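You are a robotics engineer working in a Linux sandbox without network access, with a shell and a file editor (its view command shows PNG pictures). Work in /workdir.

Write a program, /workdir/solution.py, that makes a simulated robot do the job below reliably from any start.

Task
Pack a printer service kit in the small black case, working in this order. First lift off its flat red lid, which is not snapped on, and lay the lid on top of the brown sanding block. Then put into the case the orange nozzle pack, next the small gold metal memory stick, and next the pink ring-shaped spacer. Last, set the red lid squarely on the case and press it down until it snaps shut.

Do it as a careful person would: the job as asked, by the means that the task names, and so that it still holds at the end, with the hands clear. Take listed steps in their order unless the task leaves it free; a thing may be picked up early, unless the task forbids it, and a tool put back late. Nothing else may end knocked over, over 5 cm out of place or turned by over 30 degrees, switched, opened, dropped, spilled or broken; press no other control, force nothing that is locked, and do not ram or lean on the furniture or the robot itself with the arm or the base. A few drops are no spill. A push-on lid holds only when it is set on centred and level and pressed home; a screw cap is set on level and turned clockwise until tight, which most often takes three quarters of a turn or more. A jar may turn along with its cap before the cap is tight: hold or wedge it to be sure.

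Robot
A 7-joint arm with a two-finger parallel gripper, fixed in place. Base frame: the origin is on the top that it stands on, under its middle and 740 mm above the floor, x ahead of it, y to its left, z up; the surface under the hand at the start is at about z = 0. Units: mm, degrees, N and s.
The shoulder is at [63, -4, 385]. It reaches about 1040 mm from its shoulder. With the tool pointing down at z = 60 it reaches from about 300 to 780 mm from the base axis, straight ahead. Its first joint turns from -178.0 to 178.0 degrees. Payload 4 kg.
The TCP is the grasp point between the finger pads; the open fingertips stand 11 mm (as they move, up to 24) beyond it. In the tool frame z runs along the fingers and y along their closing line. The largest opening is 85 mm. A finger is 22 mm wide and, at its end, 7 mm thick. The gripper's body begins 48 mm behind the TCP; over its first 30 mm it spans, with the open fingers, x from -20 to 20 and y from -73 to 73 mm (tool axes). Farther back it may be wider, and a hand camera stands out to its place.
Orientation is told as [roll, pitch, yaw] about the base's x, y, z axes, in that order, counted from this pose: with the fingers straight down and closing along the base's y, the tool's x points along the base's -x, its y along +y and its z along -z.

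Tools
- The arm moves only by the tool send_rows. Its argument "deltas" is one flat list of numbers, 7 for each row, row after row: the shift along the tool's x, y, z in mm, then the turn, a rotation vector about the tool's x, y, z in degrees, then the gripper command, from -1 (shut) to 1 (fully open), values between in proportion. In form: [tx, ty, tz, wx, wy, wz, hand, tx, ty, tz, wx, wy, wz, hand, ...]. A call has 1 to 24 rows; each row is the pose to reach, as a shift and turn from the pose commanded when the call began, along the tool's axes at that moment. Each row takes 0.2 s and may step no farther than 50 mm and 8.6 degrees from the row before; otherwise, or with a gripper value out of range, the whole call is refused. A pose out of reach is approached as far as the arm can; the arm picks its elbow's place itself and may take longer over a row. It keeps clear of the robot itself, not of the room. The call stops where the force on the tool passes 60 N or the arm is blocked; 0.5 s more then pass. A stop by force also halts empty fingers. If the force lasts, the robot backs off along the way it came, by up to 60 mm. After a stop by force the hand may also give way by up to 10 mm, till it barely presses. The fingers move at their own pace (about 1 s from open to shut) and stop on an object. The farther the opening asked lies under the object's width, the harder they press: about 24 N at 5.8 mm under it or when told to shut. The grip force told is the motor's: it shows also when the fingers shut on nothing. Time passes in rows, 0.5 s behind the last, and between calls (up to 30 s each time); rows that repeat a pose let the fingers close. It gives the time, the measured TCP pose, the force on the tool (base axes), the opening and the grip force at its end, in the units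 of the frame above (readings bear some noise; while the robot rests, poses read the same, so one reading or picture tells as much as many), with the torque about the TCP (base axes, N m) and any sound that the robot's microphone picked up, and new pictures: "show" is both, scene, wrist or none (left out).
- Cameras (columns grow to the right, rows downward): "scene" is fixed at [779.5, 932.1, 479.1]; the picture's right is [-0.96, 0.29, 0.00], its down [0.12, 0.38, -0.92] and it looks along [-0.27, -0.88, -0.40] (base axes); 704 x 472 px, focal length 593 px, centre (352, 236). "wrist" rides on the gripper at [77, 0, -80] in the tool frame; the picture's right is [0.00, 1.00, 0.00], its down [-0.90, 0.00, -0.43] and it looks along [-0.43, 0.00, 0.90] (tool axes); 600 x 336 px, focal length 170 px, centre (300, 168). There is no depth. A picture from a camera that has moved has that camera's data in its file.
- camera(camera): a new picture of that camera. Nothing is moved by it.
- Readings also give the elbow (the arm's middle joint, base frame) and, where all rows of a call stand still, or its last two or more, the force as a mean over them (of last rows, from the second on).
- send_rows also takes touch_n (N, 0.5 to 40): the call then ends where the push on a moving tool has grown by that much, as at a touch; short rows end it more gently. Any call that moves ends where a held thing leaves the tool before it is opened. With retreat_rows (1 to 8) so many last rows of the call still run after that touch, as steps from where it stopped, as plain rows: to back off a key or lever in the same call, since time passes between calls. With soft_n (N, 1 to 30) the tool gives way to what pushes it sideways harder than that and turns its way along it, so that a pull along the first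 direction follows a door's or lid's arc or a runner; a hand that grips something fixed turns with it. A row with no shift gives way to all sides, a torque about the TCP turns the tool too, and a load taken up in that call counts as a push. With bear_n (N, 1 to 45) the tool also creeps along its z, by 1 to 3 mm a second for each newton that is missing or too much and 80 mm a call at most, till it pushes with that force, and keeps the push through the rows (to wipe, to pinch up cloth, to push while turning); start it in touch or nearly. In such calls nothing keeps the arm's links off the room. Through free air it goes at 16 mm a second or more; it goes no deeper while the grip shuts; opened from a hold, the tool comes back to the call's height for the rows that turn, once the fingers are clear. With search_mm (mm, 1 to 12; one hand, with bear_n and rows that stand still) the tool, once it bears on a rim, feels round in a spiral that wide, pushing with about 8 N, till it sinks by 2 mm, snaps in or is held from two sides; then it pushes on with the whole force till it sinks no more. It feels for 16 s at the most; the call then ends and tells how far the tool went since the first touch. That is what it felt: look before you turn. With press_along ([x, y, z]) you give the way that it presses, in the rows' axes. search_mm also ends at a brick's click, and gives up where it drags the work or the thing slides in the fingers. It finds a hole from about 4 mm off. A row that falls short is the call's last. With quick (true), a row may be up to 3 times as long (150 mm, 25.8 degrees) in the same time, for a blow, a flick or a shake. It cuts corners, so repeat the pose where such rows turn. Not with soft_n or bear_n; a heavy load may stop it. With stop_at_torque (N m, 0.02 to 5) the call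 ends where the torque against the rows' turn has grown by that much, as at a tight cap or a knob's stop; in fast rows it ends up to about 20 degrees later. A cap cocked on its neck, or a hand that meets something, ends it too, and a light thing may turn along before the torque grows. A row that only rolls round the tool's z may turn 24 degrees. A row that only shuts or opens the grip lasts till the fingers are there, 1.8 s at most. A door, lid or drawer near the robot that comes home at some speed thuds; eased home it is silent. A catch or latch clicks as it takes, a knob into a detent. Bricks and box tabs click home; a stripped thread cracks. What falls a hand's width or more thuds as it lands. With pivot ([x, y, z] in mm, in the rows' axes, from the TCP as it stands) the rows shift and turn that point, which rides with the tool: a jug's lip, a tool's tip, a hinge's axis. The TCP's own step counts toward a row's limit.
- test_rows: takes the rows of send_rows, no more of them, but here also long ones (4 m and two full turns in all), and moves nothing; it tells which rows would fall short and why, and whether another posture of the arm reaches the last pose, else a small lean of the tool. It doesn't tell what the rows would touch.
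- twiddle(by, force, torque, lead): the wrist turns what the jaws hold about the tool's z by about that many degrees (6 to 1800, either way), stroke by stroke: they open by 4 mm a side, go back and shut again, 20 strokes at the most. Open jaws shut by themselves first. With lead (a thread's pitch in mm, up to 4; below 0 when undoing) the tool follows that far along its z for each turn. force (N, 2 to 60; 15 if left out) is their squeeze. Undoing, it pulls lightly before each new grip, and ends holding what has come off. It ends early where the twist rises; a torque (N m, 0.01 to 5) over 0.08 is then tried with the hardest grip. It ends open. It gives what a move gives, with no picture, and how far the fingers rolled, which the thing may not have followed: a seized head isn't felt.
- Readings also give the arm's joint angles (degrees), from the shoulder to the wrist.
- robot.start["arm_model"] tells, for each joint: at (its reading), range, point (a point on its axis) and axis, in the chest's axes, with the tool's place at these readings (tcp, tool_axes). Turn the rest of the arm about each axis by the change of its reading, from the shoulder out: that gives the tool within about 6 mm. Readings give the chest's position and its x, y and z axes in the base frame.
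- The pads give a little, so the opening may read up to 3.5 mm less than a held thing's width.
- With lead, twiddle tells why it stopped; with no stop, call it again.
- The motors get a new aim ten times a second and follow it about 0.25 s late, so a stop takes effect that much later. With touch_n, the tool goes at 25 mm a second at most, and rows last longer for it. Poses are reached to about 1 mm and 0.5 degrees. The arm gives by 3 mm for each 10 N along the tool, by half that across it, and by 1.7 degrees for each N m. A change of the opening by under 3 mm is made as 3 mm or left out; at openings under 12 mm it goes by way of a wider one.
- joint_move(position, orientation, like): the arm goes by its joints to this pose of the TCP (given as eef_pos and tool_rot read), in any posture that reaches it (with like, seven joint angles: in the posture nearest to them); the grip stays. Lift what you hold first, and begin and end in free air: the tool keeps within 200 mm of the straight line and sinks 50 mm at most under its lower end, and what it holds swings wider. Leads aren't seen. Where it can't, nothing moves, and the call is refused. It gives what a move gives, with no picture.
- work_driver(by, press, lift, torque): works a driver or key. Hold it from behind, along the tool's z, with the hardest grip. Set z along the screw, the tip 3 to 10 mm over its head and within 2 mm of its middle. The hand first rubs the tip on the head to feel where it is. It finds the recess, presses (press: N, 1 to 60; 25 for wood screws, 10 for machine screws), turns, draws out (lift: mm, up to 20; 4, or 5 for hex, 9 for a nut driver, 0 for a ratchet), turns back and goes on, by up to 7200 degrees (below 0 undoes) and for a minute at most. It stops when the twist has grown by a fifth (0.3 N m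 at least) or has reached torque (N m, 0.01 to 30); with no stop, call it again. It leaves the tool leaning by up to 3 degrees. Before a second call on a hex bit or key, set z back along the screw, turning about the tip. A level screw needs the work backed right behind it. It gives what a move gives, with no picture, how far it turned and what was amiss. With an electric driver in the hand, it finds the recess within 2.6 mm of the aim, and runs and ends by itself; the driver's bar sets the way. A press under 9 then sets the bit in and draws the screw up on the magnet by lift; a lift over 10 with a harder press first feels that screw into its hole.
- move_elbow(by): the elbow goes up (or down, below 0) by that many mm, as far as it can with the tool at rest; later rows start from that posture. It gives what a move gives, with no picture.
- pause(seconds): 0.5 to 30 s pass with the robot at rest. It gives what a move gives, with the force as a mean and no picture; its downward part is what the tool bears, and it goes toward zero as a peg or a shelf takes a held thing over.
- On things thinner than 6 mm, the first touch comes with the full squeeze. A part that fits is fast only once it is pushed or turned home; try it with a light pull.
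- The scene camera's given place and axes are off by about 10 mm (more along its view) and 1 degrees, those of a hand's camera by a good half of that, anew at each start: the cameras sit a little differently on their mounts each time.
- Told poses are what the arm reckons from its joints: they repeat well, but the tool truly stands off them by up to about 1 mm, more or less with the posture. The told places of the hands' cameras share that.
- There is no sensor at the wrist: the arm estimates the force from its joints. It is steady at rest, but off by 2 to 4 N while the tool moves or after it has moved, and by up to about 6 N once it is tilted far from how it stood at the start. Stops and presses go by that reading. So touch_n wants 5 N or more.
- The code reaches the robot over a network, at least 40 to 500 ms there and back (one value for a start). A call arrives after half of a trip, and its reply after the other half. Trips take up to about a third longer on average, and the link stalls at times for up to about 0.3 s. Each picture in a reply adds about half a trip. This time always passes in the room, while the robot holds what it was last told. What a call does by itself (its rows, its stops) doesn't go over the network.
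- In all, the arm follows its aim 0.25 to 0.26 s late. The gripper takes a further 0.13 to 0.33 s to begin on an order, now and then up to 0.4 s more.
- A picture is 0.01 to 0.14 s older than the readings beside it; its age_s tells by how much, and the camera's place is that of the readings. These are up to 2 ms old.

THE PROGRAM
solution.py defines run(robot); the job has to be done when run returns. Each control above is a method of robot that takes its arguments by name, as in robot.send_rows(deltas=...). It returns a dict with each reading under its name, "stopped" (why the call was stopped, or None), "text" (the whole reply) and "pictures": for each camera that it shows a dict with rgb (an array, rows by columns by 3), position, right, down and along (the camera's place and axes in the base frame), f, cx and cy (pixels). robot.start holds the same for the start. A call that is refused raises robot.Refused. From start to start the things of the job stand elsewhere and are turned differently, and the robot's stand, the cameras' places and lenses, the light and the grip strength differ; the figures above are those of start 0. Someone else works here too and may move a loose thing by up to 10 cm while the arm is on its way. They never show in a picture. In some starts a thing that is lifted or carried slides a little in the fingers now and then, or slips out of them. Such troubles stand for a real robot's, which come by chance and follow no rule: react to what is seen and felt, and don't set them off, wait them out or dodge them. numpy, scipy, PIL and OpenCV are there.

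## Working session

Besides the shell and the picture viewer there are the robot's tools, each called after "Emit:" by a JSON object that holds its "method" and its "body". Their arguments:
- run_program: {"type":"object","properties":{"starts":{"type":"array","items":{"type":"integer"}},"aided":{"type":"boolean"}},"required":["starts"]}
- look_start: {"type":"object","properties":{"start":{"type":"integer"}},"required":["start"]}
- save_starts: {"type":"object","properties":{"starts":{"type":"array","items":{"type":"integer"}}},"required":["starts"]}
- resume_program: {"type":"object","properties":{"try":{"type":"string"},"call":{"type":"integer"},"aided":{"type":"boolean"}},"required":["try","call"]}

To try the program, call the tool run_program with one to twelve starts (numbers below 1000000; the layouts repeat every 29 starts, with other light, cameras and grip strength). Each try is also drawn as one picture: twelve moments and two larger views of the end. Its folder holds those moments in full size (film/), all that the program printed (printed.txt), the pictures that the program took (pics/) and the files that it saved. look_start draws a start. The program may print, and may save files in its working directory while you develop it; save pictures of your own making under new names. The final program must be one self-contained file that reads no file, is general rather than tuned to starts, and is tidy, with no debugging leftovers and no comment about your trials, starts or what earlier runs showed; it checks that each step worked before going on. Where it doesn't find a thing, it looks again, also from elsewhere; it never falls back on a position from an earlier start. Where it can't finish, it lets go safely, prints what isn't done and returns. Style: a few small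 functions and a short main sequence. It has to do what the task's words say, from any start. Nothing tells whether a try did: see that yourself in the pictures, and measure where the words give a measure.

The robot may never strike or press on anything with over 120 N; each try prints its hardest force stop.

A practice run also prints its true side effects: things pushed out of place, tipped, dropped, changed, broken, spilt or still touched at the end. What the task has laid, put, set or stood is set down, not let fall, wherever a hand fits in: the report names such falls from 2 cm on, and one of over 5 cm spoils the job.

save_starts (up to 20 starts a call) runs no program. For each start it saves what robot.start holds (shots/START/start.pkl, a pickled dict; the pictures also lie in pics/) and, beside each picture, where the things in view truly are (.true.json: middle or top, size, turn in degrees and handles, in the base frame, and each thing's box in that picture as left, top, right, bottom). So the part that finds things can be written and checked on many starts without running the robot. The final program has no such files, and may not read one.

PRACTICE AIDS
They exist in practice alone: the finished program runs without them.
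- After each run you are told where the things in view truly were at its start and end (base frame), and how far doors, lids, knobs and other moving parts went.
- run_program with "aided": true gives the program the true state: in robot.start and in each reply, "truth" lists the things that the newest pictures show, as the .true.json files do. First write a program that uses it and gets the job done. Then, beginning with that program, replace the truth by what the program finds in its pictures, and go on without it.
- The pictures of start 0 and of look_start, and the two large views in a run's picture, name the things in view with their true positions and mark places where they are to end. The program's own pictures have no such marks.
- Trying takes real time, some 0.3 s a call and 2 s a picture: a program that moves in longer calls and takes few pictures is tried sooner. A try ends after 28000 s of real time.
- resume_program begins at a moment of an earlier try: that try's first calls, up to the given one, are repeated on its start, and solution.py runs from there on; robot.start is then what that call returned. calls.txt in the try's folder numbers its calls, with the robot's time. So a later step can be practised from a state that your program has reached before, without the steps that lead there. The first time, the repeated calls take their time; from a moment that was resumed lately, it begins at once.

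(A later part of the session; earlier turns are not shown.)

Emit:
{"method": "run_program", "body": {"starts": [4,9,12,17,18,21,22,23], "aided": true}}

```text
start 4: the program ran to its end; ended at 238 s after 133 calls; force stops 0; side effects: none; picture: runs/019_start4/film.png
truly, at the start (base frame, mm): fuse case lid middle [417.0, -105.0, 67.0], turned -132.0 degrees; sanding block middle [503.0, -193.0, 15.0], turned 156.0 degrees; nozzle pack middle [721.0, -103.0, 9.0], turned 86.0 degrees; fuse case middle [417.0, -104.0, 30.0], turned -132.0 degrees; metal memory stick middle [275.0, 95.0, 3.0], turned 110.0 degrees; pink printed spacer middle [595.0, -50.0, 10.0], turned 112.0 degrees; sponge middle [283.0, -71.0, 16.0]
truly, at the end (base frame, mm): fuse case lid middle [503.0, -193.0, 36.0], turned 155.0 degrees; sanding block middle [503.0, -193.0, 15.0], turned 156.0 degrees; nozzle pack middle [640.0, -161.0, 20.0], turned 3.0 degrees; fuse case middle [417.0, -104.0, 30.0], turned -132.0 degrees; metal memory stick middle [275.0, 95.0, 3.0], turned 110.0 degrees; pink printed spacer middle [595.0, -50.0, 10.0], turned 112.0 degrees; sponge middle [283.0, -71.0, 16.0]
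truly, parts that move: tweezer leaf turns from 0 (shut) to 4 (open) degrees: -0 at the start, -0 to -0 on the way, -0 at the end
86 DROP lid [ 543. -102.   91.]
90 RETRY the lid slipped out
147 DROP pack [ 505. -172.  121.]
149 RETRY the pack slipped out
155 confirm pack [ 722. -103.    9.] False pic 26
156 confirm pack [ 722. -103.    9.] False pic 27
162 confirm pack [ 565. -152.  -11.] False pic 29
177 confirm pack [ 556. -149.   29.] False pic 33
178 confirm pack [ 556. -149.   29.] False pic 34
188 confirm pack [ 645. -168.   12.] False pic 37
191 confirm pack [ 645. -168.   12.] False pic 39
202 confirm pack [ 645. -168.   12.] False pic 41
206 confirm pack [ 612. -432.    9.] False pic 42
216 confirm pack [ 645. -168.   12.] False pic 44
Stopped: the pack can't be found. Not done: put the nozzle pack into the case; put the memory stick into the case; put the spacer into the case; snap the lid shut on the case.
end 238 snapped False cpu 19

start 9: the program ran to its end; ended at 302 s after 139 calls; force stops 0; side effects: none; picture: runs/019_start9/film.png
truly, at the start (base frame, mm): fuse case lid middle [575.0, 199.0, 67.0], turned 90.0 degrees; sanding block middle [424.0, 96.0, 15.0], turned 44.0 degrees; nozzle pack middle [721.0, 356.0, 9.0], turned 139.0 degrees; fuse case middle [575.0, 198.0, 30.0], turned 90.0 degrees; metal memory stick middle [368.0, 260.0, 3.0], turned -103.0 degrees; pink printed spacer middle [569.0, 284.0, 10.0], turned 169.0 degrees; masking tape middle [390.0, -380.0, 433.0], turned 180.0 degrees; cross screwdriver middle [480.0, -170.0, 15.0], turned -178.0 degrees; grey printed bracket middle [490.0, -102.0, 18.0], turned -32.0 degrees; steel tweezers middle [434.0, -30.0, 4.0], turned 166.0 degrees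; tweezer leaf middle [437.0, -36.0, 4.0], turned to -0.0 degrees (shut 0.0, open 4.0); blue printed gear middle [585.0, -100.0, 10.0], turned 79.0 degrees; pink printed cube middle [588.0, -38.0, 13.0], turned 116.0 degrees; parts bin middle [465.0, -335.0, 63.0], turned 180.0 degrees; wire brush middle [300.0, -118.0, 20.0], turned -179.0 degrees; blue printed hook middle [651.0, -73.0, 8.0], turned -106.0 degrees
truly, at the end (base frame, mm): fuse case lid middle [474.0, 142.0, 36.0], turned 44.0 degrees; sanding block middle [476.0, 149.0, 15.0], turned 44.0 degrees; nozzle pack middle [497.0, 234.0, 40.0], turned 82.0 degrees; fuse case middle [575.0, 198.0, 30.0], turned 90.0 degrees; metal memory stick middle [368.0, 260.0, 3.0], turned -103.0 degrees; pink printed spacer middle [569.0, 284.0, 10.0], turned 169.0 degrees; stuck first layer middle [750.0, 140.0, 9.0], turned 180.0 degrees; spare build plate middle [750.0, 140.0, 3.0], turned 180.0 degrees
truly, parts that move: tweezer leaf turns from 0 (shut) to 4 (open) degrees: -0 at the start, -0 to -0 on the way, -0 at the end
53 confirm block [423.  88.  15.] False pic 9
58 confirm block [423.  88.  15.] False pic 11
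140 DROP lid [362. 161.  91.]
143 RETRY the lid slipped out
226 DROP pack [497. 225. 124.]
230 RETRY the pack slipped out
235 confirm pack [721. 356.   9.] False pic 37
236 confirm pack [721. 356.   9.] False pic 38
252 confirm pack [509. 211.   9.] False pic 42
255 confirm pack [737. 148.   9.] False pic 43
266 confirm pack [721. 356.   9.] False pic 45
299 confirm pack [843. 458.   9.] False pic 51
Stopped: the pack can't be found. Not done: put the nozzle pack into the case; put the memory stick into the case; put the spacer into the case; snap the lid shut on the case.
end 302 snapped False cpu 18

start 12: the program ran to its end; ended at 499 s after 249 calls; force stops 0; side effects: none; picture: runs/019_start12/film.png
truly, at the start (base frame, mm): fuse case lid middle [449.0, 253.0, 67.0], turned 180.0 degrees; sanding block middle [295.0, -31.0, 15.0], turned -91.0 degrees; nozzle pack middle [749.0, 399.0, 9.0], turned -2.0 degrees; fuse case middle [449.0, 253.0, 30.0], turned -180.0 degrees; metal memory stick middle [145.0, 336.0, 3.0], turned -83.0 degrees; pink printed spacer middle [347.0, 300.0, 10.0], turned 32.0 degrees; pink printed cube middle [588.0, -88.0, 13.0], turned 116.0 degrees; grey printed bracket middle [490.0, -152.0, 18.0], turned -32.0 degrees; blue printed gear middle [585.0, -150.0, 10.0], turned 79.0 degrees; steel tweezers middle [434.0, -80.0, 4.0], turned 166.0 degrees; tweezer leaf middle [437.0, -86.0, 4.0], turned to -0.0 degrees (shut 0.0, open 4.0); cross screwdriver middle [480.0, -220.0, 15.0], turned -178.0 degrees; blue printed hook middle [651.0, -123.0, 8.0], turned -106.0 degrees; green printed cube middle [710.0, -65.0, 13.0], turned -143.0 degrees; white printed spacer middle [698.0, -166.0, 10.0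], turned 42.0 degrees; hex key middle [670.0, -215.0, 3.0], turned -175.0 degrees
truly, at the end (base frame, mm): fuse case lid middle [450.0, 254.0, 67.0], turned -180.0 degrees; sanding block middle [295.0, -31.0, 15.0], turned -91.0 degrees; fuse case middle [450.0, 254.0, 30.0], turned 180.0 degrees; sponge middle [250.0, 100.0, 16.0]; steel tweezers middle [434.0, -80.0, 4.0], turned 166.0 degrees; tweezer leaf middle [437.0, -86.0, 4.0], turned to -0.0 degrees (shut 0.0, open 4.0); stuck first layer middle [750.0, 90.0, 9.0], turned 180.0 degrees; spare build plate middle [750.0, 90.0, 3.0], turned 180.0 degrees; pink printed cube middle [588.0, -88.0, 13.0], turned 116.0 degrees; grey printed bracket middle [490.0, -152.0, 18.0], turned -32.0 degrees; ruler middle [750.0, -15.0, 2.0], turned 180.0 degrees; green printed cube middle [710.0, -65.0, 13.0], turned -143.0 degrees
truly, parts that move: tweezer leaf turns from 0 (shut) to 4 (open) degrees: -0 at the start, -0 to -0 on the way, -0 at the end
140 DROP lid [330.  94.  91.]
143 RETRY the lid slipped out
148 confirm lid [450. 253.  66.] False pic 24
149 confirm lid [450. 253.  66.] False pic 25
218 DROP pack [749. 396. 104.]
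221 RETRY the pack slipped out
286 DROP stick [305. 282.  94.]
288 heard thud
289 RETRY the stick slipped out
295 confirm stick [145. 337.   3.] False pic 42
296 confirm stick [145. 337.   3.] False pic 43
346 RETRY the stick didn't come to rest where it should
391 DROP spacer [346. 267.  99.]
394 RETRY the spacer slipped out
end 498 snapped True cpu 32

start 17: the program ran to its end; ended at 745 s after 246 calls; force stops 0; side effects: none; picture: runs/019_start17/film.png
truly, at the start (base frame, mm): fuse case lid middle [378.0, 235.0, 67.0], turned 43.0 degrees; sanding block middle [415.0, 87.0, 15.0], turned 95.0 degrees; nozzle pack middle [517.0, 104.0, 9.0], turned -169.0 degrees; fuse case middle [378.0, 235.0, 30.0], turned 43.0 degrees; metal memory stick middle [140.0, 326.0, 3.0], turned -94.0 degrees; pink printed spacer middle [152.0, 425.0, 10.0], turned 105.0 degrees; sponge middle [250.0, 150.0, 16.0]
truly, at the end (base frame, mm): fuse case lid middle [415.0, 87.0, 36.0], turned 95.0 degrees; sanding block middle [415.0, 87.0, 15.0], turned 95.0 degrees; nozzle pack middle [379.0, 243.0, 13.0], turned -143.0 degrees; fuse case middle [374.0, 240.0, 30.0], turned 39.0 degrees; metal memory stick middle [388.0, 252.0, 25.0], turned -140.0 degrees; pink printed spacer middle [357.0, 232.0, 34.0], turned 97.0 degrees; sponge middle [250.0, 150.0, 16.0]; tweezer leaf middle [437.0, -36.0, 4.0], turned to -0.0 degrees (shut 0.0, open 4.0); steel tweezers middle [434.0, -30.0, 4.0], turned 166.0 degrees; grey printed bracket middle [490.0, -102.0, 18.0], turned -32.0 degrees; wire brush middle [300.0, -118.0, 20.0], turned -179.0 degrees; pink printed cube middle [588.0, -38.0, 13.0], turned 116.0 degrees; microfibre cloth middle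 [23.0, 55.0, 3.0], its own corners [[174.0, 222.0, 3.0], [-142.0, 205.0, 4.0], [-128.0, -111.0, 3.0], [190.0, -96.0, 5.0]], 100% lying open; blue printed gear middle [585.0, -100.0, 10.0], turned 79.0 degrees
truly, parts that move: tweezer leaf turns from 0 (shut) to 4 (open) degrees: -0 at the start, -0 to -0 on the way, -0 at the end
111 DROP lid [398.  84.  91.]
115 RETRY the lid slipped out
190 DROP pack [486. 233. 122.]
194 RETRY the pack slipped out
270 DROP stick [282. 332.  90.]
274 RETRY the stick slipped out
341 DROP spacer [338. 194.  95.]
344 RETRY the spacer slipped out
444 RETRY the case doesn't stay put
488 RETRY the case doesn't stay put
530 RETRY the case doesn't stay put
573 RETRY the case doesn't stay put
616 RETRY the case doesn't stay put
659 RETRY the case doesn't stay put
704 RETRY the case doesn't stay put
741 RETRY the spacer slipped out
Stopped: the spacer slipped out. Not done: put the spacer into the case; snap the lid shut on the case.
end 745 snapped False cpu 26

start 18: the program ran to its end; ended at 391 s after 207 calls; force stops 0; side effects: none; picture: runs/019_start18/film.png
truly, at the start (base frame, mm): fuse case lid middle [500.0, 236.0, 67.0], turned 65.0 degrees; sanding block middle [381.0, 142.0, 15.0], turned 100.0 degrees; nozzle pack middle [645.0, 449.0, 9.0], turned -170.0 degrees; fuse case middle [500.0, 235.0, 30.0], turned 65.0 degrees; metal memory stick middle [482.0, 363.0, 3.0], turned 58.0 degrees; pink printed spacer middle [236.0, 243.0, 10.0], turned 23.0 degrees; sponge middle [250.0, 150.0, 16.0]; steel tweezers middle [434.0, -30.0, 4.0], turned 166.0 degrees
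truly, at the end (base frame, mm): fuse case lid middle [501.0, 236.0, 67.0], turned 66.0 degrees; sanding block middle [381.0, 142.0, 15.0], turned 100.0 degrees; fuse case middle [501.0, 236.0, 30.0], turned 66.0 degrees; sponge middle [250.0, 150.0, 16.0]; stuck first layer middle [750.0, 140.0, 9.0], turned 180.0 degrees; spare build plate middle [750.0, 140.0, 3.0], turned 180.0 degrees; steel tweezers middle [434.0, -30.0, 4.0], turned 166.0 degrees; tweezer leaf middle [437.0, -36.0, 4.0], turned to -0.0 degrees (shut 0.0, open 4.0); pink printed cube middle [588.0, -38.0, 13.0], turned 116.0 degrees; ruler middle [750.0, 35.0, 2.0], turned 180.0 degrees; green printed cube middle [710.0, -15.0, 13.0], turned -143.0 degrees; grey printed bracket middle [490.0, -102.0, 18.0], turned -32.0 degrees; blue printed hook middle [651.0, -73.0, 8.0], turned -106.0 degrees; orange printed gear middle [765.0, -50.0, 10.0], turned 180.0 degrees; white printed spacer middle [698.0, -116.0, 10.0], turned 42.0 degrees; cross screwdriver middle [480.0, -170.0, 15.0], turned -178.0 degrees
truly, parts that move: tweezer leaf turns from 0 (shut) to 4 (open) degrees: -0 at the start, -0 to -0 on the way, -0 at the end
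87 DROP lid [498. 213.  97.]
90 RETRY the lid slipped out
167 DROP pack [421. 382. 119.]
170 RETRY the pack slipped out
174 confirm pack [645. 450.   9.] False pic 25
176 confirm pack [645. 450.   9.] False pic 26
245 DROP stick [424. 303.  89.]
246 heard thud
248 RETRY the stick slipped out
305 DROP spacer [312. 226. 101.]
308 RETRY the spacer slipped out
end 391 snapped True cpu 19

start 21: the program ran to its end; ended at 153 s after 79 calls; force stops 0; side effects: fuse case/cap was dropped, not set down; picture: runs/019_start21/film.png
truly, at the start (base frame, mm): fuse case lid middle [449.0, 361.0, 67.0], turned 180.0 degrees; sanding block middle [466.0, 179.0, 15.0], turned 112.0 degrees; nozzle pack middle [746.0, 490.0, 9.0], turned -111.0 degrees; fuse case middle [450.0, 361.0, 30.0], turned 180.0 degrees; metal memory stick middle [333.0, 313.0, 3.0], turned -159.0 degrees; pink printed spacer middle [310.0, 382.0, 10.0], turned 93.0 degrees; sponge middle [250.0, 200.0, 16.0]; tweezer leaf middle [437.0, 14.0, 4.0], turned to -0.0 degrees (shut 0.0, open 4.0); steel tweezers middle [434.0, 20.0, 4.0], turned 166.0 degrees
truly, at the end (base frame, mm): fuse case lid middle [533.0, 205.0, 6.0], turned -68.0 degrees; sanding block middle [466.0, 179.0, 15.0], turned 112.0 degrees; nozzle pack middle [746.0, 490.0, 9.0], turned -111.0 degrees; fuse case middle [449.0, 361.0, 30.0], turned 180.0 degrees; metal memory stick middle [333.0, 313.0, 3.0], turned -159.0 degrees; pink printed spacer middle [310.0, 382.0, 10.0], turned 93.0 degrees; pink printed cube middle [588.0, 12.0, 13.0], turned 116.0 degrees; steel tweezers middle [434.0, 20.0, 4.0], turned 166.0 degrees; tweezer leaf middle [437.0, 14.0, 4.0], turned to -0.0 degrees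 (shut 0.0, open 4.0); stuck first layer middle [750.0, 190.0, 9.0], turned 180.0 degrees; spare build plate middle [750.0, 190.0, 3.0], turned 180.0 degrees; green printed cube middle [710.0, 35.0, 13.0], turned -143.0 degrees; ruler middle [750.0, 85.0, 2.0], turned 180.0 degrees; grey printed bracket middle [490.0, -52.0, 18.0], turned -32.0 degrees; blue printed hook middle [651.0, -23.0, 8.0], turned -106.0 degrees; blue printed gear middle [585.0, -50.0, 10.0], turned 79.0 degrees
truly, parts that move: tweezer leaf turns from 0 (shut) to 4 (open) degrees: -0 at the start, -0 to -0 on the way, -0 at the end
97 DROP lid [534. 206.  91.]
100 RETRY the lid slipped out
130 RETRY the fingers met something beside the lid
146 RETRY the fingers met something beside the lid
Stopped: the lid is out of reach. Not done: lay the lid on the sanding block; put the nozzle pack into the case; put the memory stick into the case; put the spacer into the case; snap the lid shut on the case.
end 153 snapped False cpu 15

start 22: the program ran to its end; ended at 141 s after 61 calls; force stops 0; side effects: none; picture: runs/019_start22/film.png
truly, at the start (base frame, mm): fuse case lid middle [430.0, -313.0, 67.0], turned 155.0 degrees; sanding block middle [166.0, -221.0, 15.0], turned 116.0 degrees; nozzle pack middle [654.0, -118.0, 9.0], turned 50.0 degrees; fuse case middle [430.0, -313.0, 30.0], turned 155.0 degrees; metal memory stick middle [226.0, 208.0, 3.0], turned -7.0 degrees; pink printed spacer middle [514.0, -265.0, 10.0], turned -5.0 degrees; sponge middle [247.0, -106.0, 16.0]
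truly, at the end (base frame, mm): fuse case lid middle [430.0, -313.0, 67.0], turned 155.0 degrees; sanding block middle [166.0, -221.0, 15.0], turned 116.0 degrees; nozzle pack middle [654.0, -118.0, 9.0], turned 50.0 degrees; fuse case middle [430.0, -313.0, 30.0], turned 155.0 degrees; metal memory stick middle [226.0, 208.0, 3.0], turned -7.0 degrees; pink printed spacer middle [514.0, -265.0, 10.0], turned -5.0 degrees; sponge middle [247.0, -106.0, 16.0]; stuck first layer middle [594.0, -467.0, 9.0], turned 135.0 degrees; spare build plate middle [594.0, -467.0, 3.0], turned 135.0 degrees
truly, parts that move: tweezer leaf turns from 0 (shut) to 4 (open) degrees: -0 at the start, -0 to -0 on the way, -0 at the end; kitchen scale tare button slides from 0 (shut) to 2 (open) mm: -0 at the start, -0 to -0 on the way, -0 at the end
85 confirm stick [ 704. -105.    3.] False pic 18
106 confirm stick [ 573. -725.    3.] False pic 20
116 confirm stick [ 174. -189.   33.] False pic 22
Stopped: the stick can't be found. Not done: find the things; lay the lid on the sanding block; put the nozzle pack into the case; put the memory stick into the case; put the spacer into the case; snap the lid shut on the case.
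end 141 snapped False cpu 13

start 23: the program ran to its end; ended at 430 s after 220 calls; force stops 0; side effects: none; picture: runs/019_start23/film.png
truly, at the start (base frame, mm): fuse case lid middle [449.0, 294.0, 67.0], turned 180.0 degrees; sanding block middle [382.0, 120.0, 15.0], turned 90.0 degrees; nozzle pack middle [823.0, 342.0, 9.0], turned -135.0 degrees; fuse case middle [450.0, 294.0, 30.0], turned 180.0 degrees; metal memory stick middle [405.0, 368.0, 3.0], turned -23.0 degrees; pink printed spacer middle [240.0, 365.0, 10.0], turned 43.0 degrees; sponge middle [250.0, 150.0, 16.0]; stuck first layer middle [750.0, 140.0, 9.0], turned 180.0 degrees; pink printed cube middle [588.0, -38.0, 13.0], turned 116.0 degrees; steel tweezers middle [434.0, -30.0, 4.0], turned 166.0 degrees; spare build plate middle [750.0, 140.0, 3.0], turned 180.0 degrees; tweezer leaf middle [437.0, -36.0, 4.0], turned to -0.0 degrees (shut 0.0, open 4.0); green printed cube middle [710.0, -15.0, 13.0], turned -143.0 degrees; ruler middle [750.0, 35.0, 2.0], turned 180.0 degrees; grey printed bracket middle [490.0, -102.0, 18.0], turned -32.0 degrees
truly, at the end (base frame, mm): fuse case lid middle [449.0, 293.0, 66.0], turned -180.0 degrees; sanding block middle [382.0, 120.0, 15.0], turned 90.0 degrees; fuse case middle [449.0, 293.0, 30.0], turned -180.0 degrees; sponge middle [250.0, 150.0, 16.0]; steel tweezers middle [434.0, -30.0, 4.0], turned 166.0 degrees; tweezer leaf middle [437.0, -36.0, 4.0], turned to -0.0 degrees (shut 0.0, open 4.0); stuck first layer middle [750.0, 140.0, 9.0], turned 180.0 degrees; spare build plate middle [750.0, 140.0, 3.0], turned 180.0 degrees; pink printed cube middle [588.0, -38.0, 13.0], turned 116.0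 degrees; grey printed bracket middle [490.0, -102.0, 18.0], turned -32.0 degrees; ruler middle [750.0, 35.0, 2.0], turned 180.0 degrees; green printed cube middle [710.0, -15.0, 13.0], turned -143.0 degrees
truly, parts that move: tweezer leaf turns from 0 (shut) to 4 (open) degrees: -0 at the start, -0 to -0 on the way, -0 at the end
120 DROP lid [483. 136.  92.]
121 heard thud
122 RETRY the lid slipped out
188 DROP pack [690. 350. 109.]
191 RETRY the pack slipped out
199 confirm pack [823. 342.   9.] False pic 29
200 confirm pack [823. 342.   9.] False pic 30
284 DROP stick [472. 224.  94.]
287 RETRY the stick slipped out
345 DROP spacer [289. 332.  98.]
348 RETRY the spacer slipped out
end 430 snapped True cpu 25
```

```bash
cd /workdir; ls; cat build.sh; wc -l src/*.py; cat src/a_head.py
```

```text
__pycache__
build.sh
dev
old
pics
runs
shots
solution.py
src
start0
#!/bin/sh
cd /workdir; cat src/a_head.py src/b_see.py src/c_bench.py src/d_plan.py src/e_job.py > solution.py
[ "$1" = final ] || cat dev/debug.py >> solution.py
[ "$1" = drop ] && cat dev/inject.py >> solution.py
python3 -m py_compile solution.py && wc -l solution.py
  253 src/a_head.py
  211 src/b_see.py
  176 src/c_bench.py
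  127 src/d_plan.py
  195 src/e_job.py
  962 total
"""Pack the printer service kit in the black case and snap its red lid shut.

Poses are 4x4 matrices in the base frame (mm). A thing's pose is that of its middle, with x along
its length. Things are found by their colours and measured by fitting their outlines to the edges
in the hand camera's pictures.
"""
from dataclasses import dataclass
from itertools import product

import cv2
import numpy as np
from numpy.linalg import inv, norm
from scipy.optimize import least_squares
from scipy.spatial.transform import Rotation

# A thing can lie on those listed before it.
SIZE = {"case": (110, 60, 60), "block": (110, 62, 30), "lid": (112, 62, 12),
        "pack": (80, 40, 18), "stick": (50, 16, 6), "spacer": (22, 22, 20)}
WALL, FLOOR, RIM = 3, 4, 60     # of the case
PACK_PITCH = 52                 # the fingers don't fit in beside the pack, so it goes in nose first

SHOULDER, UPPER_ARM, FOREARM, HAND = (60, 0, 385), 421, 314, 310
OPEN = 85
CLEAR = 85                      # hand and load travel above this height
TOUCH = 6                       # N

FAINT = 0.03                    # edges weaker than this are noise or shadows
SAMPLES = 60                    # points on an outline
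LIKELY, SURE, CERTAIN = 0.35, 0.5, 0.75     # scores of a fit
# How far a fit may shift (mm) and turn (degrees) a thing that lies flat, lies anyhow or is held.
FLAT, FREE, HELD = np.array([(30, 30, 0, 0, 0, 30), (30, 30, 10, 10, 10, 30), (2, 2, 0.3, 0.3, 0.3, 3)])
# Where the hand searches from: swing from the bench's middle, distance from the base and roll.
LOOKOUTS = [(0, 0, 0), (0, 480, 0), (12, 520, 80), (-12, 520, -80), (0, 640, 0), (15, 420, 0), (-15, 420, 0),
            (-12, 560, 80), (12, 560, -80)]


class Retry(Exception):
    """A step went wrong and has to be begun anew."""


class GiveUp(Exception):
    """The job can't be finished."""


# ---------------------------------------------------------------- geometry

def shift(x=0.0, y=0.0, z=0.0):
    pose = np.eye(4)
    pose[:3, 3] = x, y, z
    return pose


def turn(x=0.0, y=0.0, z=0.0):
    """The turn by a rotation vector in degrees."""
    pose = np.eye(4)
    pose[:3, :3] = cv2.Rodrigues(np.radians([x, y, z]))[0]
    return pose


def nudge(numbers):
    return shift(*numbers[:3]) @ turn(*numbers[3:])


def apply(pose, points):
    return points @ pose[:3, :3].T + pose[:3, 3]


def wrap(angle, period=360):
    return (angle + period / 2) % period - period / 2


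def bearing(vector):
    return np.degrees(np.arctan2(vector[1], vector[0]))


def rotation_vector(pose):
    return Rotation.from_matrix(pose[:3, :3]).as_rotvec(degrees=True)


def tilt_to(direction):
    """The rotation vector that tilts straight down to that direction."""
    axis = np.cross((0, 0, -1), direction)
    return axis / max(norm(axis), 1e-9) * np.degrees(np.arctan2(norm(axis), -direction[2]))


def close(a, b, distance, angle):
    return norm(a[:3, 3] - b[:3, 3]) < distance and norm(rotation_vector(inv(a) @ b)) < angle


def lowest(pose, size):
    return pose[2, 3] - np.abs(pose[2, :3]) @ size / 2


def highest(pose, size):
    return 2 * pose[2, 3] - lowest(pose, size)


def resting(name, pose, z):
    return shift(z=z - lowest(pose, SIZE[name])) @ pose


def box(x, y, z):
    """A box, as pose and size, from its spans along the axes."""
    spans = np.array([x, y, z], float)
    return shift(*spans.mean(1)), np.abs(spans[:, 1] - spans[:, 0])


def moved(pose, boxes, margin=0):
    return [(pose @ place, np.add(size, 2 * margin)) for place, size in boxes]


def solid(name, pose):
    """The thing as boxes; the case is its four walls."""
    if name != "case":
        return [(pose, SIZE[name])]
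    x, y, z = np.array(SIZE[name]) / 2
    return moved(pose, [box((side * x, side * (x - WALL)), (-y, y), (-z, z)) for side in (-1, 1)]
                 + [box((-x, x), (side * y, side * (y - WALL)), (-z, z)) for side in (-1, 1)])


def gap(boxes, others):
    """Least room between two sets of boxes, by separating axes; negative if they overlap."""
    (a, size_a), (b, size_b) = (map(np.array, zip(*group)) for group in (boxes, others))
    axes_a, axes_b = np.broadcast_arrays(a[:, None, :3, :3].swapaxes(2, 3), b[None, :, :3, :3].swapaxes(2, 3))
    crossed = np.cross(axes_a[:, :, :, None], axes_b[:, :, None]).reshape(len(a), len(b), 9, 3)
    axes = np.concatenate([axes_a, axes_b, crossed / np.maximum(norm(crossed, axis=3, keepdims=True), 1e-6)], 2)
    between = np.abs(np.einsum("abki,abi->abk", axes, a[:, None, :3, 3] - b[None, :, :3, 3]))
    half_a = np.einsum("abkj,aj->abk", np.abs(axes @ axes_a.swapaxes(2, 3)), size_a / 2)
    half_b = np.einsum("abkj,bj->abk", np.abs(axes @ axes_b.swapaxes(2, 3)), size_b / 2)
    return np.where(norm(axes, axis=3) > 0.5, between - half_a - half_b, -np.inf).max(2).min()


# ---------------------------------------------------------------- the arm

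def pointing_down(heading=0.0, lean=0.0):
    """Tool turn with the camera on the side of heading and the fingertips leaning that way."""
    return turn(z=heading) @ turn(y=-lean) @ turn(x=180)


def fingertip(opening):
    """How far the fingertips stand beyond the TCP; they swing on 57.5 mm links."""
    return np.sqrt(57.5 ** 2 - (opening / 2 - 5.5) ** 2) - 33


def hand_boxes(opening):
    """The hand in the tool frame: two fingertips, two fingers, two knuckles, links, wrist and camera."""
    tip, half, links = fingertip(opening), opening / 2, 62 + opening / 7
    fingers = [box((-wide, wide), (side * half, side * (half + thick)), (tip - end, tip - start))
               for wide, thick, start, end in ((11, 7, 0, 6.5), (11, 13.5, 6.5, 39), (20, 32, 39, 66))
               for side in (-1, 1)]
    return fingers + [box((-20, 20), (-links, links), (-100, tip - 66)),
                      box((-58, 42), (-42, 42), (-300, -72)),
                      box((40, 100), (-20, 20), (-150, -68))]


def tool_at(joints):
    a, b, c, d, e, f, g = joints
    elbow = shift(*SHOULDER) @ turn(z=a) @ turn(y=b) @ turn(z=-c) @ shift(z=UPPER_ARM)
    return elbow @ turn(y=d) @ shift(z=FOREARM) @ turn(z=-e) @ turn(y=f) @ turn(z=180 - g) @ shift(z=HAND)


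def posture(tool, like=np.zeros(7)):
    """The joint angles for a tool pose, with the elbow straight up and the wrist as near as may be to like."""
    wrist = apply(tool, np.array([0, 0, -HAND])) - SHOULDER
    bend = np.arccos(np.clip((wrist @ wrist - UPPER_ARM ** 2 - FOREARM ** 2) / (2 * UPPER_ARM * FOREARM), -1, 1))
    pitch = np.arccos(wrist[2] / norm(wrist)) - np.arctan2(FOREARM * np.sin(bend), UPPER_ARM + FOREARM * np.cos(bend))
    swing, pitch, bend = bearing(wrist), np.degrees(pitch), np.degrees(bend)
    rest = turn(y=-pitch - bend) @ turn(z=-swing) @ tool
    side = wrap(bearing(rest[:, 2]) + like[4], 180) - like[4]
    rest = turn(z=-side) @ rest
    flex = np.degrees(np.arctan2(rest[0, 2], rest[2, 2]))
    return np.array([swing, pitch, 0, bend, -side, flex, wrap(180 - bearing((turn(y=-flex) @ rest)[:, 0]))])


def strain(tool):
    """How near a tool pose takes the joints to their limits; infinite if it is out of reach."""
    bend, _, flex, roll = np.abs(posture(tool)[3:])
    if not 22 < bend < 142 or flex > 110 or roll > 160:
        return np.inf
    return (max(0, 42 - bend, bend - 136) / 7 + max(0, 12 - flex) / 12
            + roll / 200 + max(0, roll - 115) / 15)


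class Arm:
    """Moves to poses in the base frame and keeps the newest readings."""

    def __init__(self, robot):
        self.robot = robot
        self.asked = OPEN       # the opening last asked for
        self.load = None        # name of the held thing and its pose in the tool frame
        self.taken_at = None
        self.snapped = False
        self.note(robot.start)

    def note(self, reply):
        """Keep the readings; True if something stopped the tool."""
        self.opening, self.joints = reply["grip_width"], np.array(reply["joint angles"])
        self.tool = shift(*reply["eef_pos"])
        self.tool[:3, :3] = Rotation.from_euler("xyz", reply["tool_rot"], degrees=True).as_matrix() * (-1, 1, -1)
        self.snapped |= "snap" in str(reply.get("heard"))
        if self.load and (self.opening < 5 or "left the tool" in str(reply["stopped"])):
            name, self.load = self.load[0], None
            raise Retry(f"the {name} slipped out")
        return bool(reply["stopped"])

    def move(self, goal, step=20, rows=2, **options):
        """Go in a straight line; True if something stopped the tool."""
        change = inv(self.tool) @ goal
        numbers = np.r_[change[:3, 3], rotation_vector(change)]
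        rows = int(np.clip(np.ceil(max(norm(numbers[:3]) / step, norm(numbers[3:]) / 5)), rows, 24))
        deltas = [[*numbers * (k + 1) / rows, 2 * self.asked / OPEN - 1] for k in range(rows)]
        return self.note(self.robot.send_rows(deltas=np.ravel(deltas).tolist(), **options))

    def feel(self, goal):
        """Move gently; True if the tool touched something. The force reading can jump, so an early touch is tested."""
        touched = self.move(goal, step=4, touch_n=TOUCH)
        return touched and (close(self.tool, goal, 12, 10) or self.move(goal, step=4, touch_n=TOUCH))

    def grip(self, opening):
        self.asked = min(opening, OPEN)
        self.move(self.tool)

    def headroom(self, tool):
        parts = hand_boxes(self.opening) + (solid(*self.load) if self.load else [])
        return min(lowest(*part) for part in moved(tool, parts)) - CLEAR

    def above(self, tool):
        """The pose straight over this one in which hand and load clear everything on the bench."""
        return shift(z=max(0, -self.headroom(tool))) @ tool

    def rise(self, extra=0):
        goal = shift(z=extra) @ self.above(self.tool)
        if not close(self.tool, goal, 3, 1) and self.move(goal, step=15):
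            raise Retry("the hand was stopped on its way up")

    def swing(self, tool, joints, halvings=4):
        """Go by the joints, so that the elbow stays up. A long or sagging way, or one that flips the wrist, is halved."""
        way = np.linspace(self.joints, joints, 9)
        turns = np.abs(joints - self.joints)
        awkward = turns[:6].max() > 60 or self.load and joints[5] * self.joints[5] < 0 and turns.max() > 32
        if halvings and (awkward or min(self.headroom(tool_at(j)) for j in way) < -7):
            halfway = self.above(tool_at(way[4]))
            self.swing(halfway, posture(halfway, way[4]), halvings - 1)
            return self.swing(tool, joints, halvings - 1)
        angles = Rotation.from_matrix(tool[:3, :3] * (-1, 1, -1)).as_euler("xyz", degrees=True)
        if self.note(self.robot.joint_move(position=tool[:3, 3].tolist(), orientation=angles.tolist(),
                                           like=joints.tolist())):
            raise Retry("the hand was stopped on its way")

    def travel(self, goal):
        """Go over the things on the bench to the pose above goal."""
        self.rise()
        self.swing(self.above(goal), posture(self.above(goal)))
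```

```bash
cd /workdir; cat src/b_see.py
```

```text
# ---------------------------------------------------------------- seeing

def rounded(size, corner, edge):
    """Points that span a box with rounded corners and edges."""
    angles = np.radians(np.arange(7.5, 360, 15))
    ring = np.c_[np.cos(angles), np.sin(angles)]
    core = np.sign(ring) * (np.array(size[:2]) / 2 - corner)
    return np.vstack([np.c_[core + (corner - edge + edge * np.cos(a)) * ring,
                            np.full(len(ring), side * (size[2] / 2 - edge + edge * np.sin(a)))]
                      for side in (-1, 1) for a in np.radians([0, 30, 60, 90])])


def top_points(points):
    """Points spread over the top face of a shape."""
    low, high = points.min(0), points.max(0)
    return np.array([(low + high) / 2 + (high - low) * (share * np.cos(a), share * np.sin(a), 0.5)
                     for share in (0.28, 0.4) for a in np.radians(range(0, 360, 24))])


def disc(radius, x, z):
    return rounded((2 * radius, 2 * radius, 0), radius, 0) + (x, 0, z)


# Each thing as the convex parts whose outlines show, the coloured body first. Holes count twice.
PARTS = {"case": [rounded(SIZE["case"], 4, 2)],
         "block": [rounded(SIZE["block"], 4, 4)],
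         "lid": [rounded(SIZE["lid"], 3.5, 3.5)],
         "pack": [rounded(SIZE["pack"], 1, 0.8)],
         "stick": [np.minimum(rounded((50, 16, 0), 8, 0) + (0, 0, 3), 13), rounded((12, 12, 0), 0.5, 0) + (19, 0, 2),
                   disc(3.6, -17, 3), disc(3.6, -17, 3)],
         "spacer": [rounded(SIZE["spacer"], 11, 1), disc(3.2, 0, 10), disc(3.2, 0, 10)]}
TOP = {name: top_points(parts[0]) for name, parts in PARTS.items()}


def unscreened(eye, points, boxes):
    """Which of the points can be seen from eye past the boxes."""
    seen = np.ones(len(points), bool)
    for pose, size in boxes:
        start = apply(inv(pose), eye)
        reach = (np.outer((-0.5, 0.5), size)[:, None] - start) / (apply(inv(pose), points) - start + 1e-9)
        seen &= np.maximum(reach.min(0).max(1), 0) > np.minimum(reach.max(0).min(1), 0.98)
    return seen


def sample(image, pixels):
    grid = pixels.reshape(-1, pixels.shape[-2], 2).astype(np.float32)
    return cv2.remap(image, grid, None, cv2.INTER_LINEAR).reshape(pixels.shape[:-1] + image.shape[2:])


def edge_map(rgb):
    """Squared colour gradient with its angle doubled, so that both polarities count alike."""
    channels = cv2.GaussianBlur(rgb, (0, 0), 0.7) @ np.float32([[0.6, 0.7, -1.5], [0.6, 0, 3], [0.6, -0.7, -1.5]])
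    gradient = (cv2.Scharr(channels, -1, 1, 0) + 1j * cv2.Scharr(channels, -1, 0, 1)) / 32
    squared = (gradient ** 2).sum(2) / (cv2.GaussianBlur(rgb, (0, 0), 8).mean(2) + 40) ** 2
    return np.dstack([squared.real, squared.imag]).astype(np.float32)


def colour_masks(rgb, smooth):
    """Where each thing's colours show. They are taken relative to the table's, which undoes the colour cast."""
    log = np.log(cv2.GaussianBlur(rgb, (0, 0), 0.8) + 8)
    tint = np.array([log[..., 0] - log[..., 1], log[..., 2] - log[..., 1], log.max(2)])
    tan = smooth & (abs(tint[0] - 0.22) < 0.17) & (abs(tint[1] + 0.18) < 0.18) & (tint[2] > 4.3)
    red, blue, light = tint - np.reshape(np.median(tint[:, tan], 1) if tan.any() else (0.16, -0.16, 5.1), (3, 1, 1))
    glare = (light > 0.12) & (abs(red + 0.15) < 0.1) & (red + blue < 0.03)
    return {"lid": (red > 0.35) & (blue < 0.12) & (blue > 0.1 - 0.45 * red),
            "case": light < -1.1,
            "block": (abs(red - 0.12) < 0.08) & (abs(blue + 0.27) < 0.11) & ~smooth,
            "pack": (red > 0.15) & (blue < 0.1 - 0.6 * red) & (light > -1) | (abs(red + 0.17) < 0.1) & (blue < -0.15) | glare,
            "stick": (abs(red + 0.07) < 0.13) & (abs(red + blue + 0.17) < 0.11) & (light > -0.9) | glare,
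            "spacer": (red > 0.2) & (blue > 0.12),
            "table": smooth & (abs(red + blue) < 0.1) & (abs(red) < 0.15) & (light > -1.3)}


class View:
    """A picture with its camera's pose; the parts that show the hand are blanked out."""

    def __init__(self, picture, mount, hand):
        axes = np.array([picture["right"], picture["down"], picture["along"]]).T
        self.camera = shift(*picture["position"]) @ turn(*Rotation.from_matrix(axes).as_rotvec(degrees=True)) @ mount
        self.f, self.centre = picture["f"], np.array([picture["cx"], picture["cy"]]) - 0.5
        rgb = picture["rgb"].astype(np.float32)
        grid = np.dstack(np.meshgrid(np.arange(0.5, rgb.shape[1], 2), np.arange(0.5, rgb.shape[0], 2)))
        far = self.camera[:3, 3] + 10 * self.rays(grid.reshape(-1, 2))
        clear = unscreened(self.camera[:3, 3], far, hand).reshape(grid.shape[:2]).astype(np.float32)
        self.clear = cv2.erode(cv2.resize(clear, rgb.shape[1::-1]), np.ones((5, 5)), borderValue=0)
        self.edges = edge_map(rgb) * self.clear[..., None]
        smooth = cv2.blur(norm(self.edges, axis=2), (5, 5)) < FAINT ** 2
        self.masks = {name: mask * self.clear for name, mask in colour_masks(rgb, smooth).items()}

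    def rays(self, pixels):
        return np.c_[pixels - self.centre, np.full(len(pixels), self.f)] @ self.camera[:3, :3].T

    def project(self, points, mount=np.eye(4)):
        local = apply(inv(self.camera @ mount), points)
        return self.centre + self.f * local[..., :2] / np.maximum(local[..., 2:], 1)

    def sees(self, points, screens):
        return (sample(self.clear, self.project(points)) > 0.9) & unscreened(self.camera[:3, 3], points, screens)

    def outline(self, parts, pose, count):
        """Points that lie on the outlines of the parts, and the outward normals there in the picture."""
        loops = [points[cv2.convexHull(self.project(apply(pose, points)).astype(np.float32), returnPoints=False)[:, 0]]
                 for points in parts]
        starts, ends = np.vstack(loops), np.vstack([np.roll(loop, -1, 0) for loop in loops])
        sides = self.project(apply(pose, ends)) - self.project(apply(pose, starts))
        lengths = norm(sides, axis=1)
        marks = (np.arange(count) + 0.5) / count * lengths.sum()
        k = np.searchsorted(lengths.cumsum(), marks)
        back = ((lengths.cumsum()[k] - marks) / lengths[k])[:, None]
        return ends[k] * (1 - back) + starts[k] * back, sides[k, ::-1] * (1, -1) / lengths[k, None]

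    def contrast(self, pixels, normals):
        """Strength of the edges that run across the normals."""
        edges, (x, y) = sample(self.edges, pixels), normals.T
        return np.sqrt(np.maximum(edges[..., 0] * (x * x - y * y) + edges[..., 1] * 2 * x * y, 0))

    def match(self, name, pose, reach, screens=()):
        """Visible outline points and normals, where along these the nearest clear edge is, and how clear."""
        points, normals = self.outline(PARTS[name], pose, SAMPLES)
        pixels = self.project(apply(pose, points))
        steps = np.arange(-reach - 1, reach + 1.1, 0.5)
        profile = self.contrast(pixels + steps[:, None, None] * normals, normals)
        peaks = (profile * (profile >= np.maximum(np.roll(profile, 1, 0), np.roll(profile, -1, 0))))[2:-2]
        k, i = (peaks * np.exp(-(steps[2:-2, None] / reach) ** 2)).argmax(0), np.arange(SAMPLES)
        left, top, right = profile[k, i], profile[k + 2, i], profile[k + 4, i]
        offsets = steps[k + 2] + np.clip((right - left) / np.maximum(4 * top - 2 * left - 2 * right, 1e-6), -0.5, 0.5)
        clear = peaks[k, i] ** 2 / (peaks[k, i] ** 2 + FAINT ** 2)
        seen = self.sees(apply(pose, points), screens)
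        return points[seen], normals[seen], ((pixels * normals).sum(1) + offsets)[seen], clear[seen]

    def misfit(self, matches, pose, mount=np.eye(4)):
        points, normals, edges, clear = matches
        return clear * ((self.project(apply(pose, points), mount) * normals).sum(1) - edges)


def scan(view, name, pose, frame, span, angles):
    """The best of a grid of poses: the thing slid in the frame's xy plane and turned about its z."""
    grid = np.linspace(-span, span, 15)
    slides = np.array(list(product(grid, grid))) @ frame[:3, :2].T
    best = -np.inf, pose
    for angle in angles:
        turned = frame @ turn(z=angle) @ inv(frame) @ pose
        points, normals = view.outline(PARTS[name], turned, 32)
        rim, top = (view.project(apply(turned, p) + slides[:, None]) for p in (points, TOP[name]))
        contrast = view.contrast(rim, normals)
        on_rim = contrast / (contrast + 2 * FAINT) - sample(view.masks[name], rim + 3 * normals) / 2
        on_top = sample(view.masks[name], top)
        score = (on_rim - sample(view.clear, rim) / 2).mean(1) + (on_top - sample(view.clear, top) / 2).mean(1) / 2
        if score.max() > best[0]:
            best = score.max(), shift(*slides[score.argmax()]) @ turned
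    return best[1]


@dataclass
class Fit:
    pose: np.ndarray
    score: float        # from 0 to 1


def judge(view, name, pose, screens):
    """A good fit has edges all round its outline, and the thing's colours inside it but not outside."""
    matches = points, _, _, clear = view.match(name, pose, 1.5, screens)
    top = apply(pose, TOP[name])
    inside = sample(view.masks[name], view.project(top))[view.sees(top, screens)]
    if len(points) < SAMPLES / 4 or not len(inside):
        return Fit(pose, 0)
    support = clear / (1 + (view.misfit(matches, pose) / np.maximum(clear, 1e-6)) ** 4)
    weakest = np.convolve(np.r_[support, support], np.ones(9) / 9, "valid").min()
    rim, normals = view.outline(PARTS[name][:1], pose, SAMPLES)
    outside = sample(view.masks[name], view.project(apply(pose, rim)) + 3 * normals)
    return Fit(pose, (0.7 * support.mean() + 0.3 * weakest) * min(1, 2 * len(points) / SAMPLES)
               * min(1, inside.mean() / 0.4) * np.sqrt(1 - outside.mean()))


def refine(view, name, pose, frame, play, screens=()):
    """Fit the outline to the nearest edges; play is how far the pose may give, in the frame's axes."""
    def posed(numbers):
        return frame @ nudge(numbers * play) @ inv(frame) @ pose

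    numbers = np.zeros(6)
    for reach in (4, 2.5, 1.5):
        matches = view.match(name, posed(numbers), reach, screens)
        numbers = least_squares(lambda x: np.r_[view.misfit(matches, posed(x)), x], numbers,
                                loss="soft_l1", f_scale=0.4, ftol=1e-3).x
    return judge(view, name, posed(numbers), screens)


def settle(view, name, pose, screens):
    """The best fit near a pose, with the thing at the same height unless it clearly lies otherwise."""
    frame = shift(*pose[:3, 3])
    pose = scan(view, name, pose, frame, 2 + SIZE[name][0] / 16, range(-8, 9, 2))
    flat = refine(view, name, pose, frame, FLAT, screens)
    if name in ("lid", "pack") and 0.2 < flat.score < CERTAIN:
        free = refine(view, name, refine(view, name, flat.pose, frame, FREE, screens).pose, frame, FREE, screens)
        if free.score > CERTAIN > flat.score + 0.1 and close(free.pose, flat.pose, 25, 60):
            return free
    return flat


def patches(view, name, z):
    """Places at that height where a patch of the thing's colours has about its size."""
    mask = cv2.morphologyEx(view.masks[name].astype(np.uint8), cv2.MORPH_CLOSE, np.ones((3, 3)))
    _, _, stats, middles = cv2.connectedComponentsWithStats(cv2.morphologyEx(mask, cv2.MORPH_OPEN, np.ones((2, 2))))
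    for area, ray in zip(stats[1:, 4], view.rays(middles[1:])):
        place = view.camera[:3, 3] + ray * (z - view.camera[2, 3]) / min(ray[2], -1)
        square = view.project(place + np.array([(0, 0, 0), (1, 0, 0), (0, 1, 0)]))
        share = area / max(abs(np.linalg.det(square[1:] - square[0])), 1e-9) / np.prod(SIZE[name][:2])
        if area > 8 and 0.15 < share < 6:
            yield place
```

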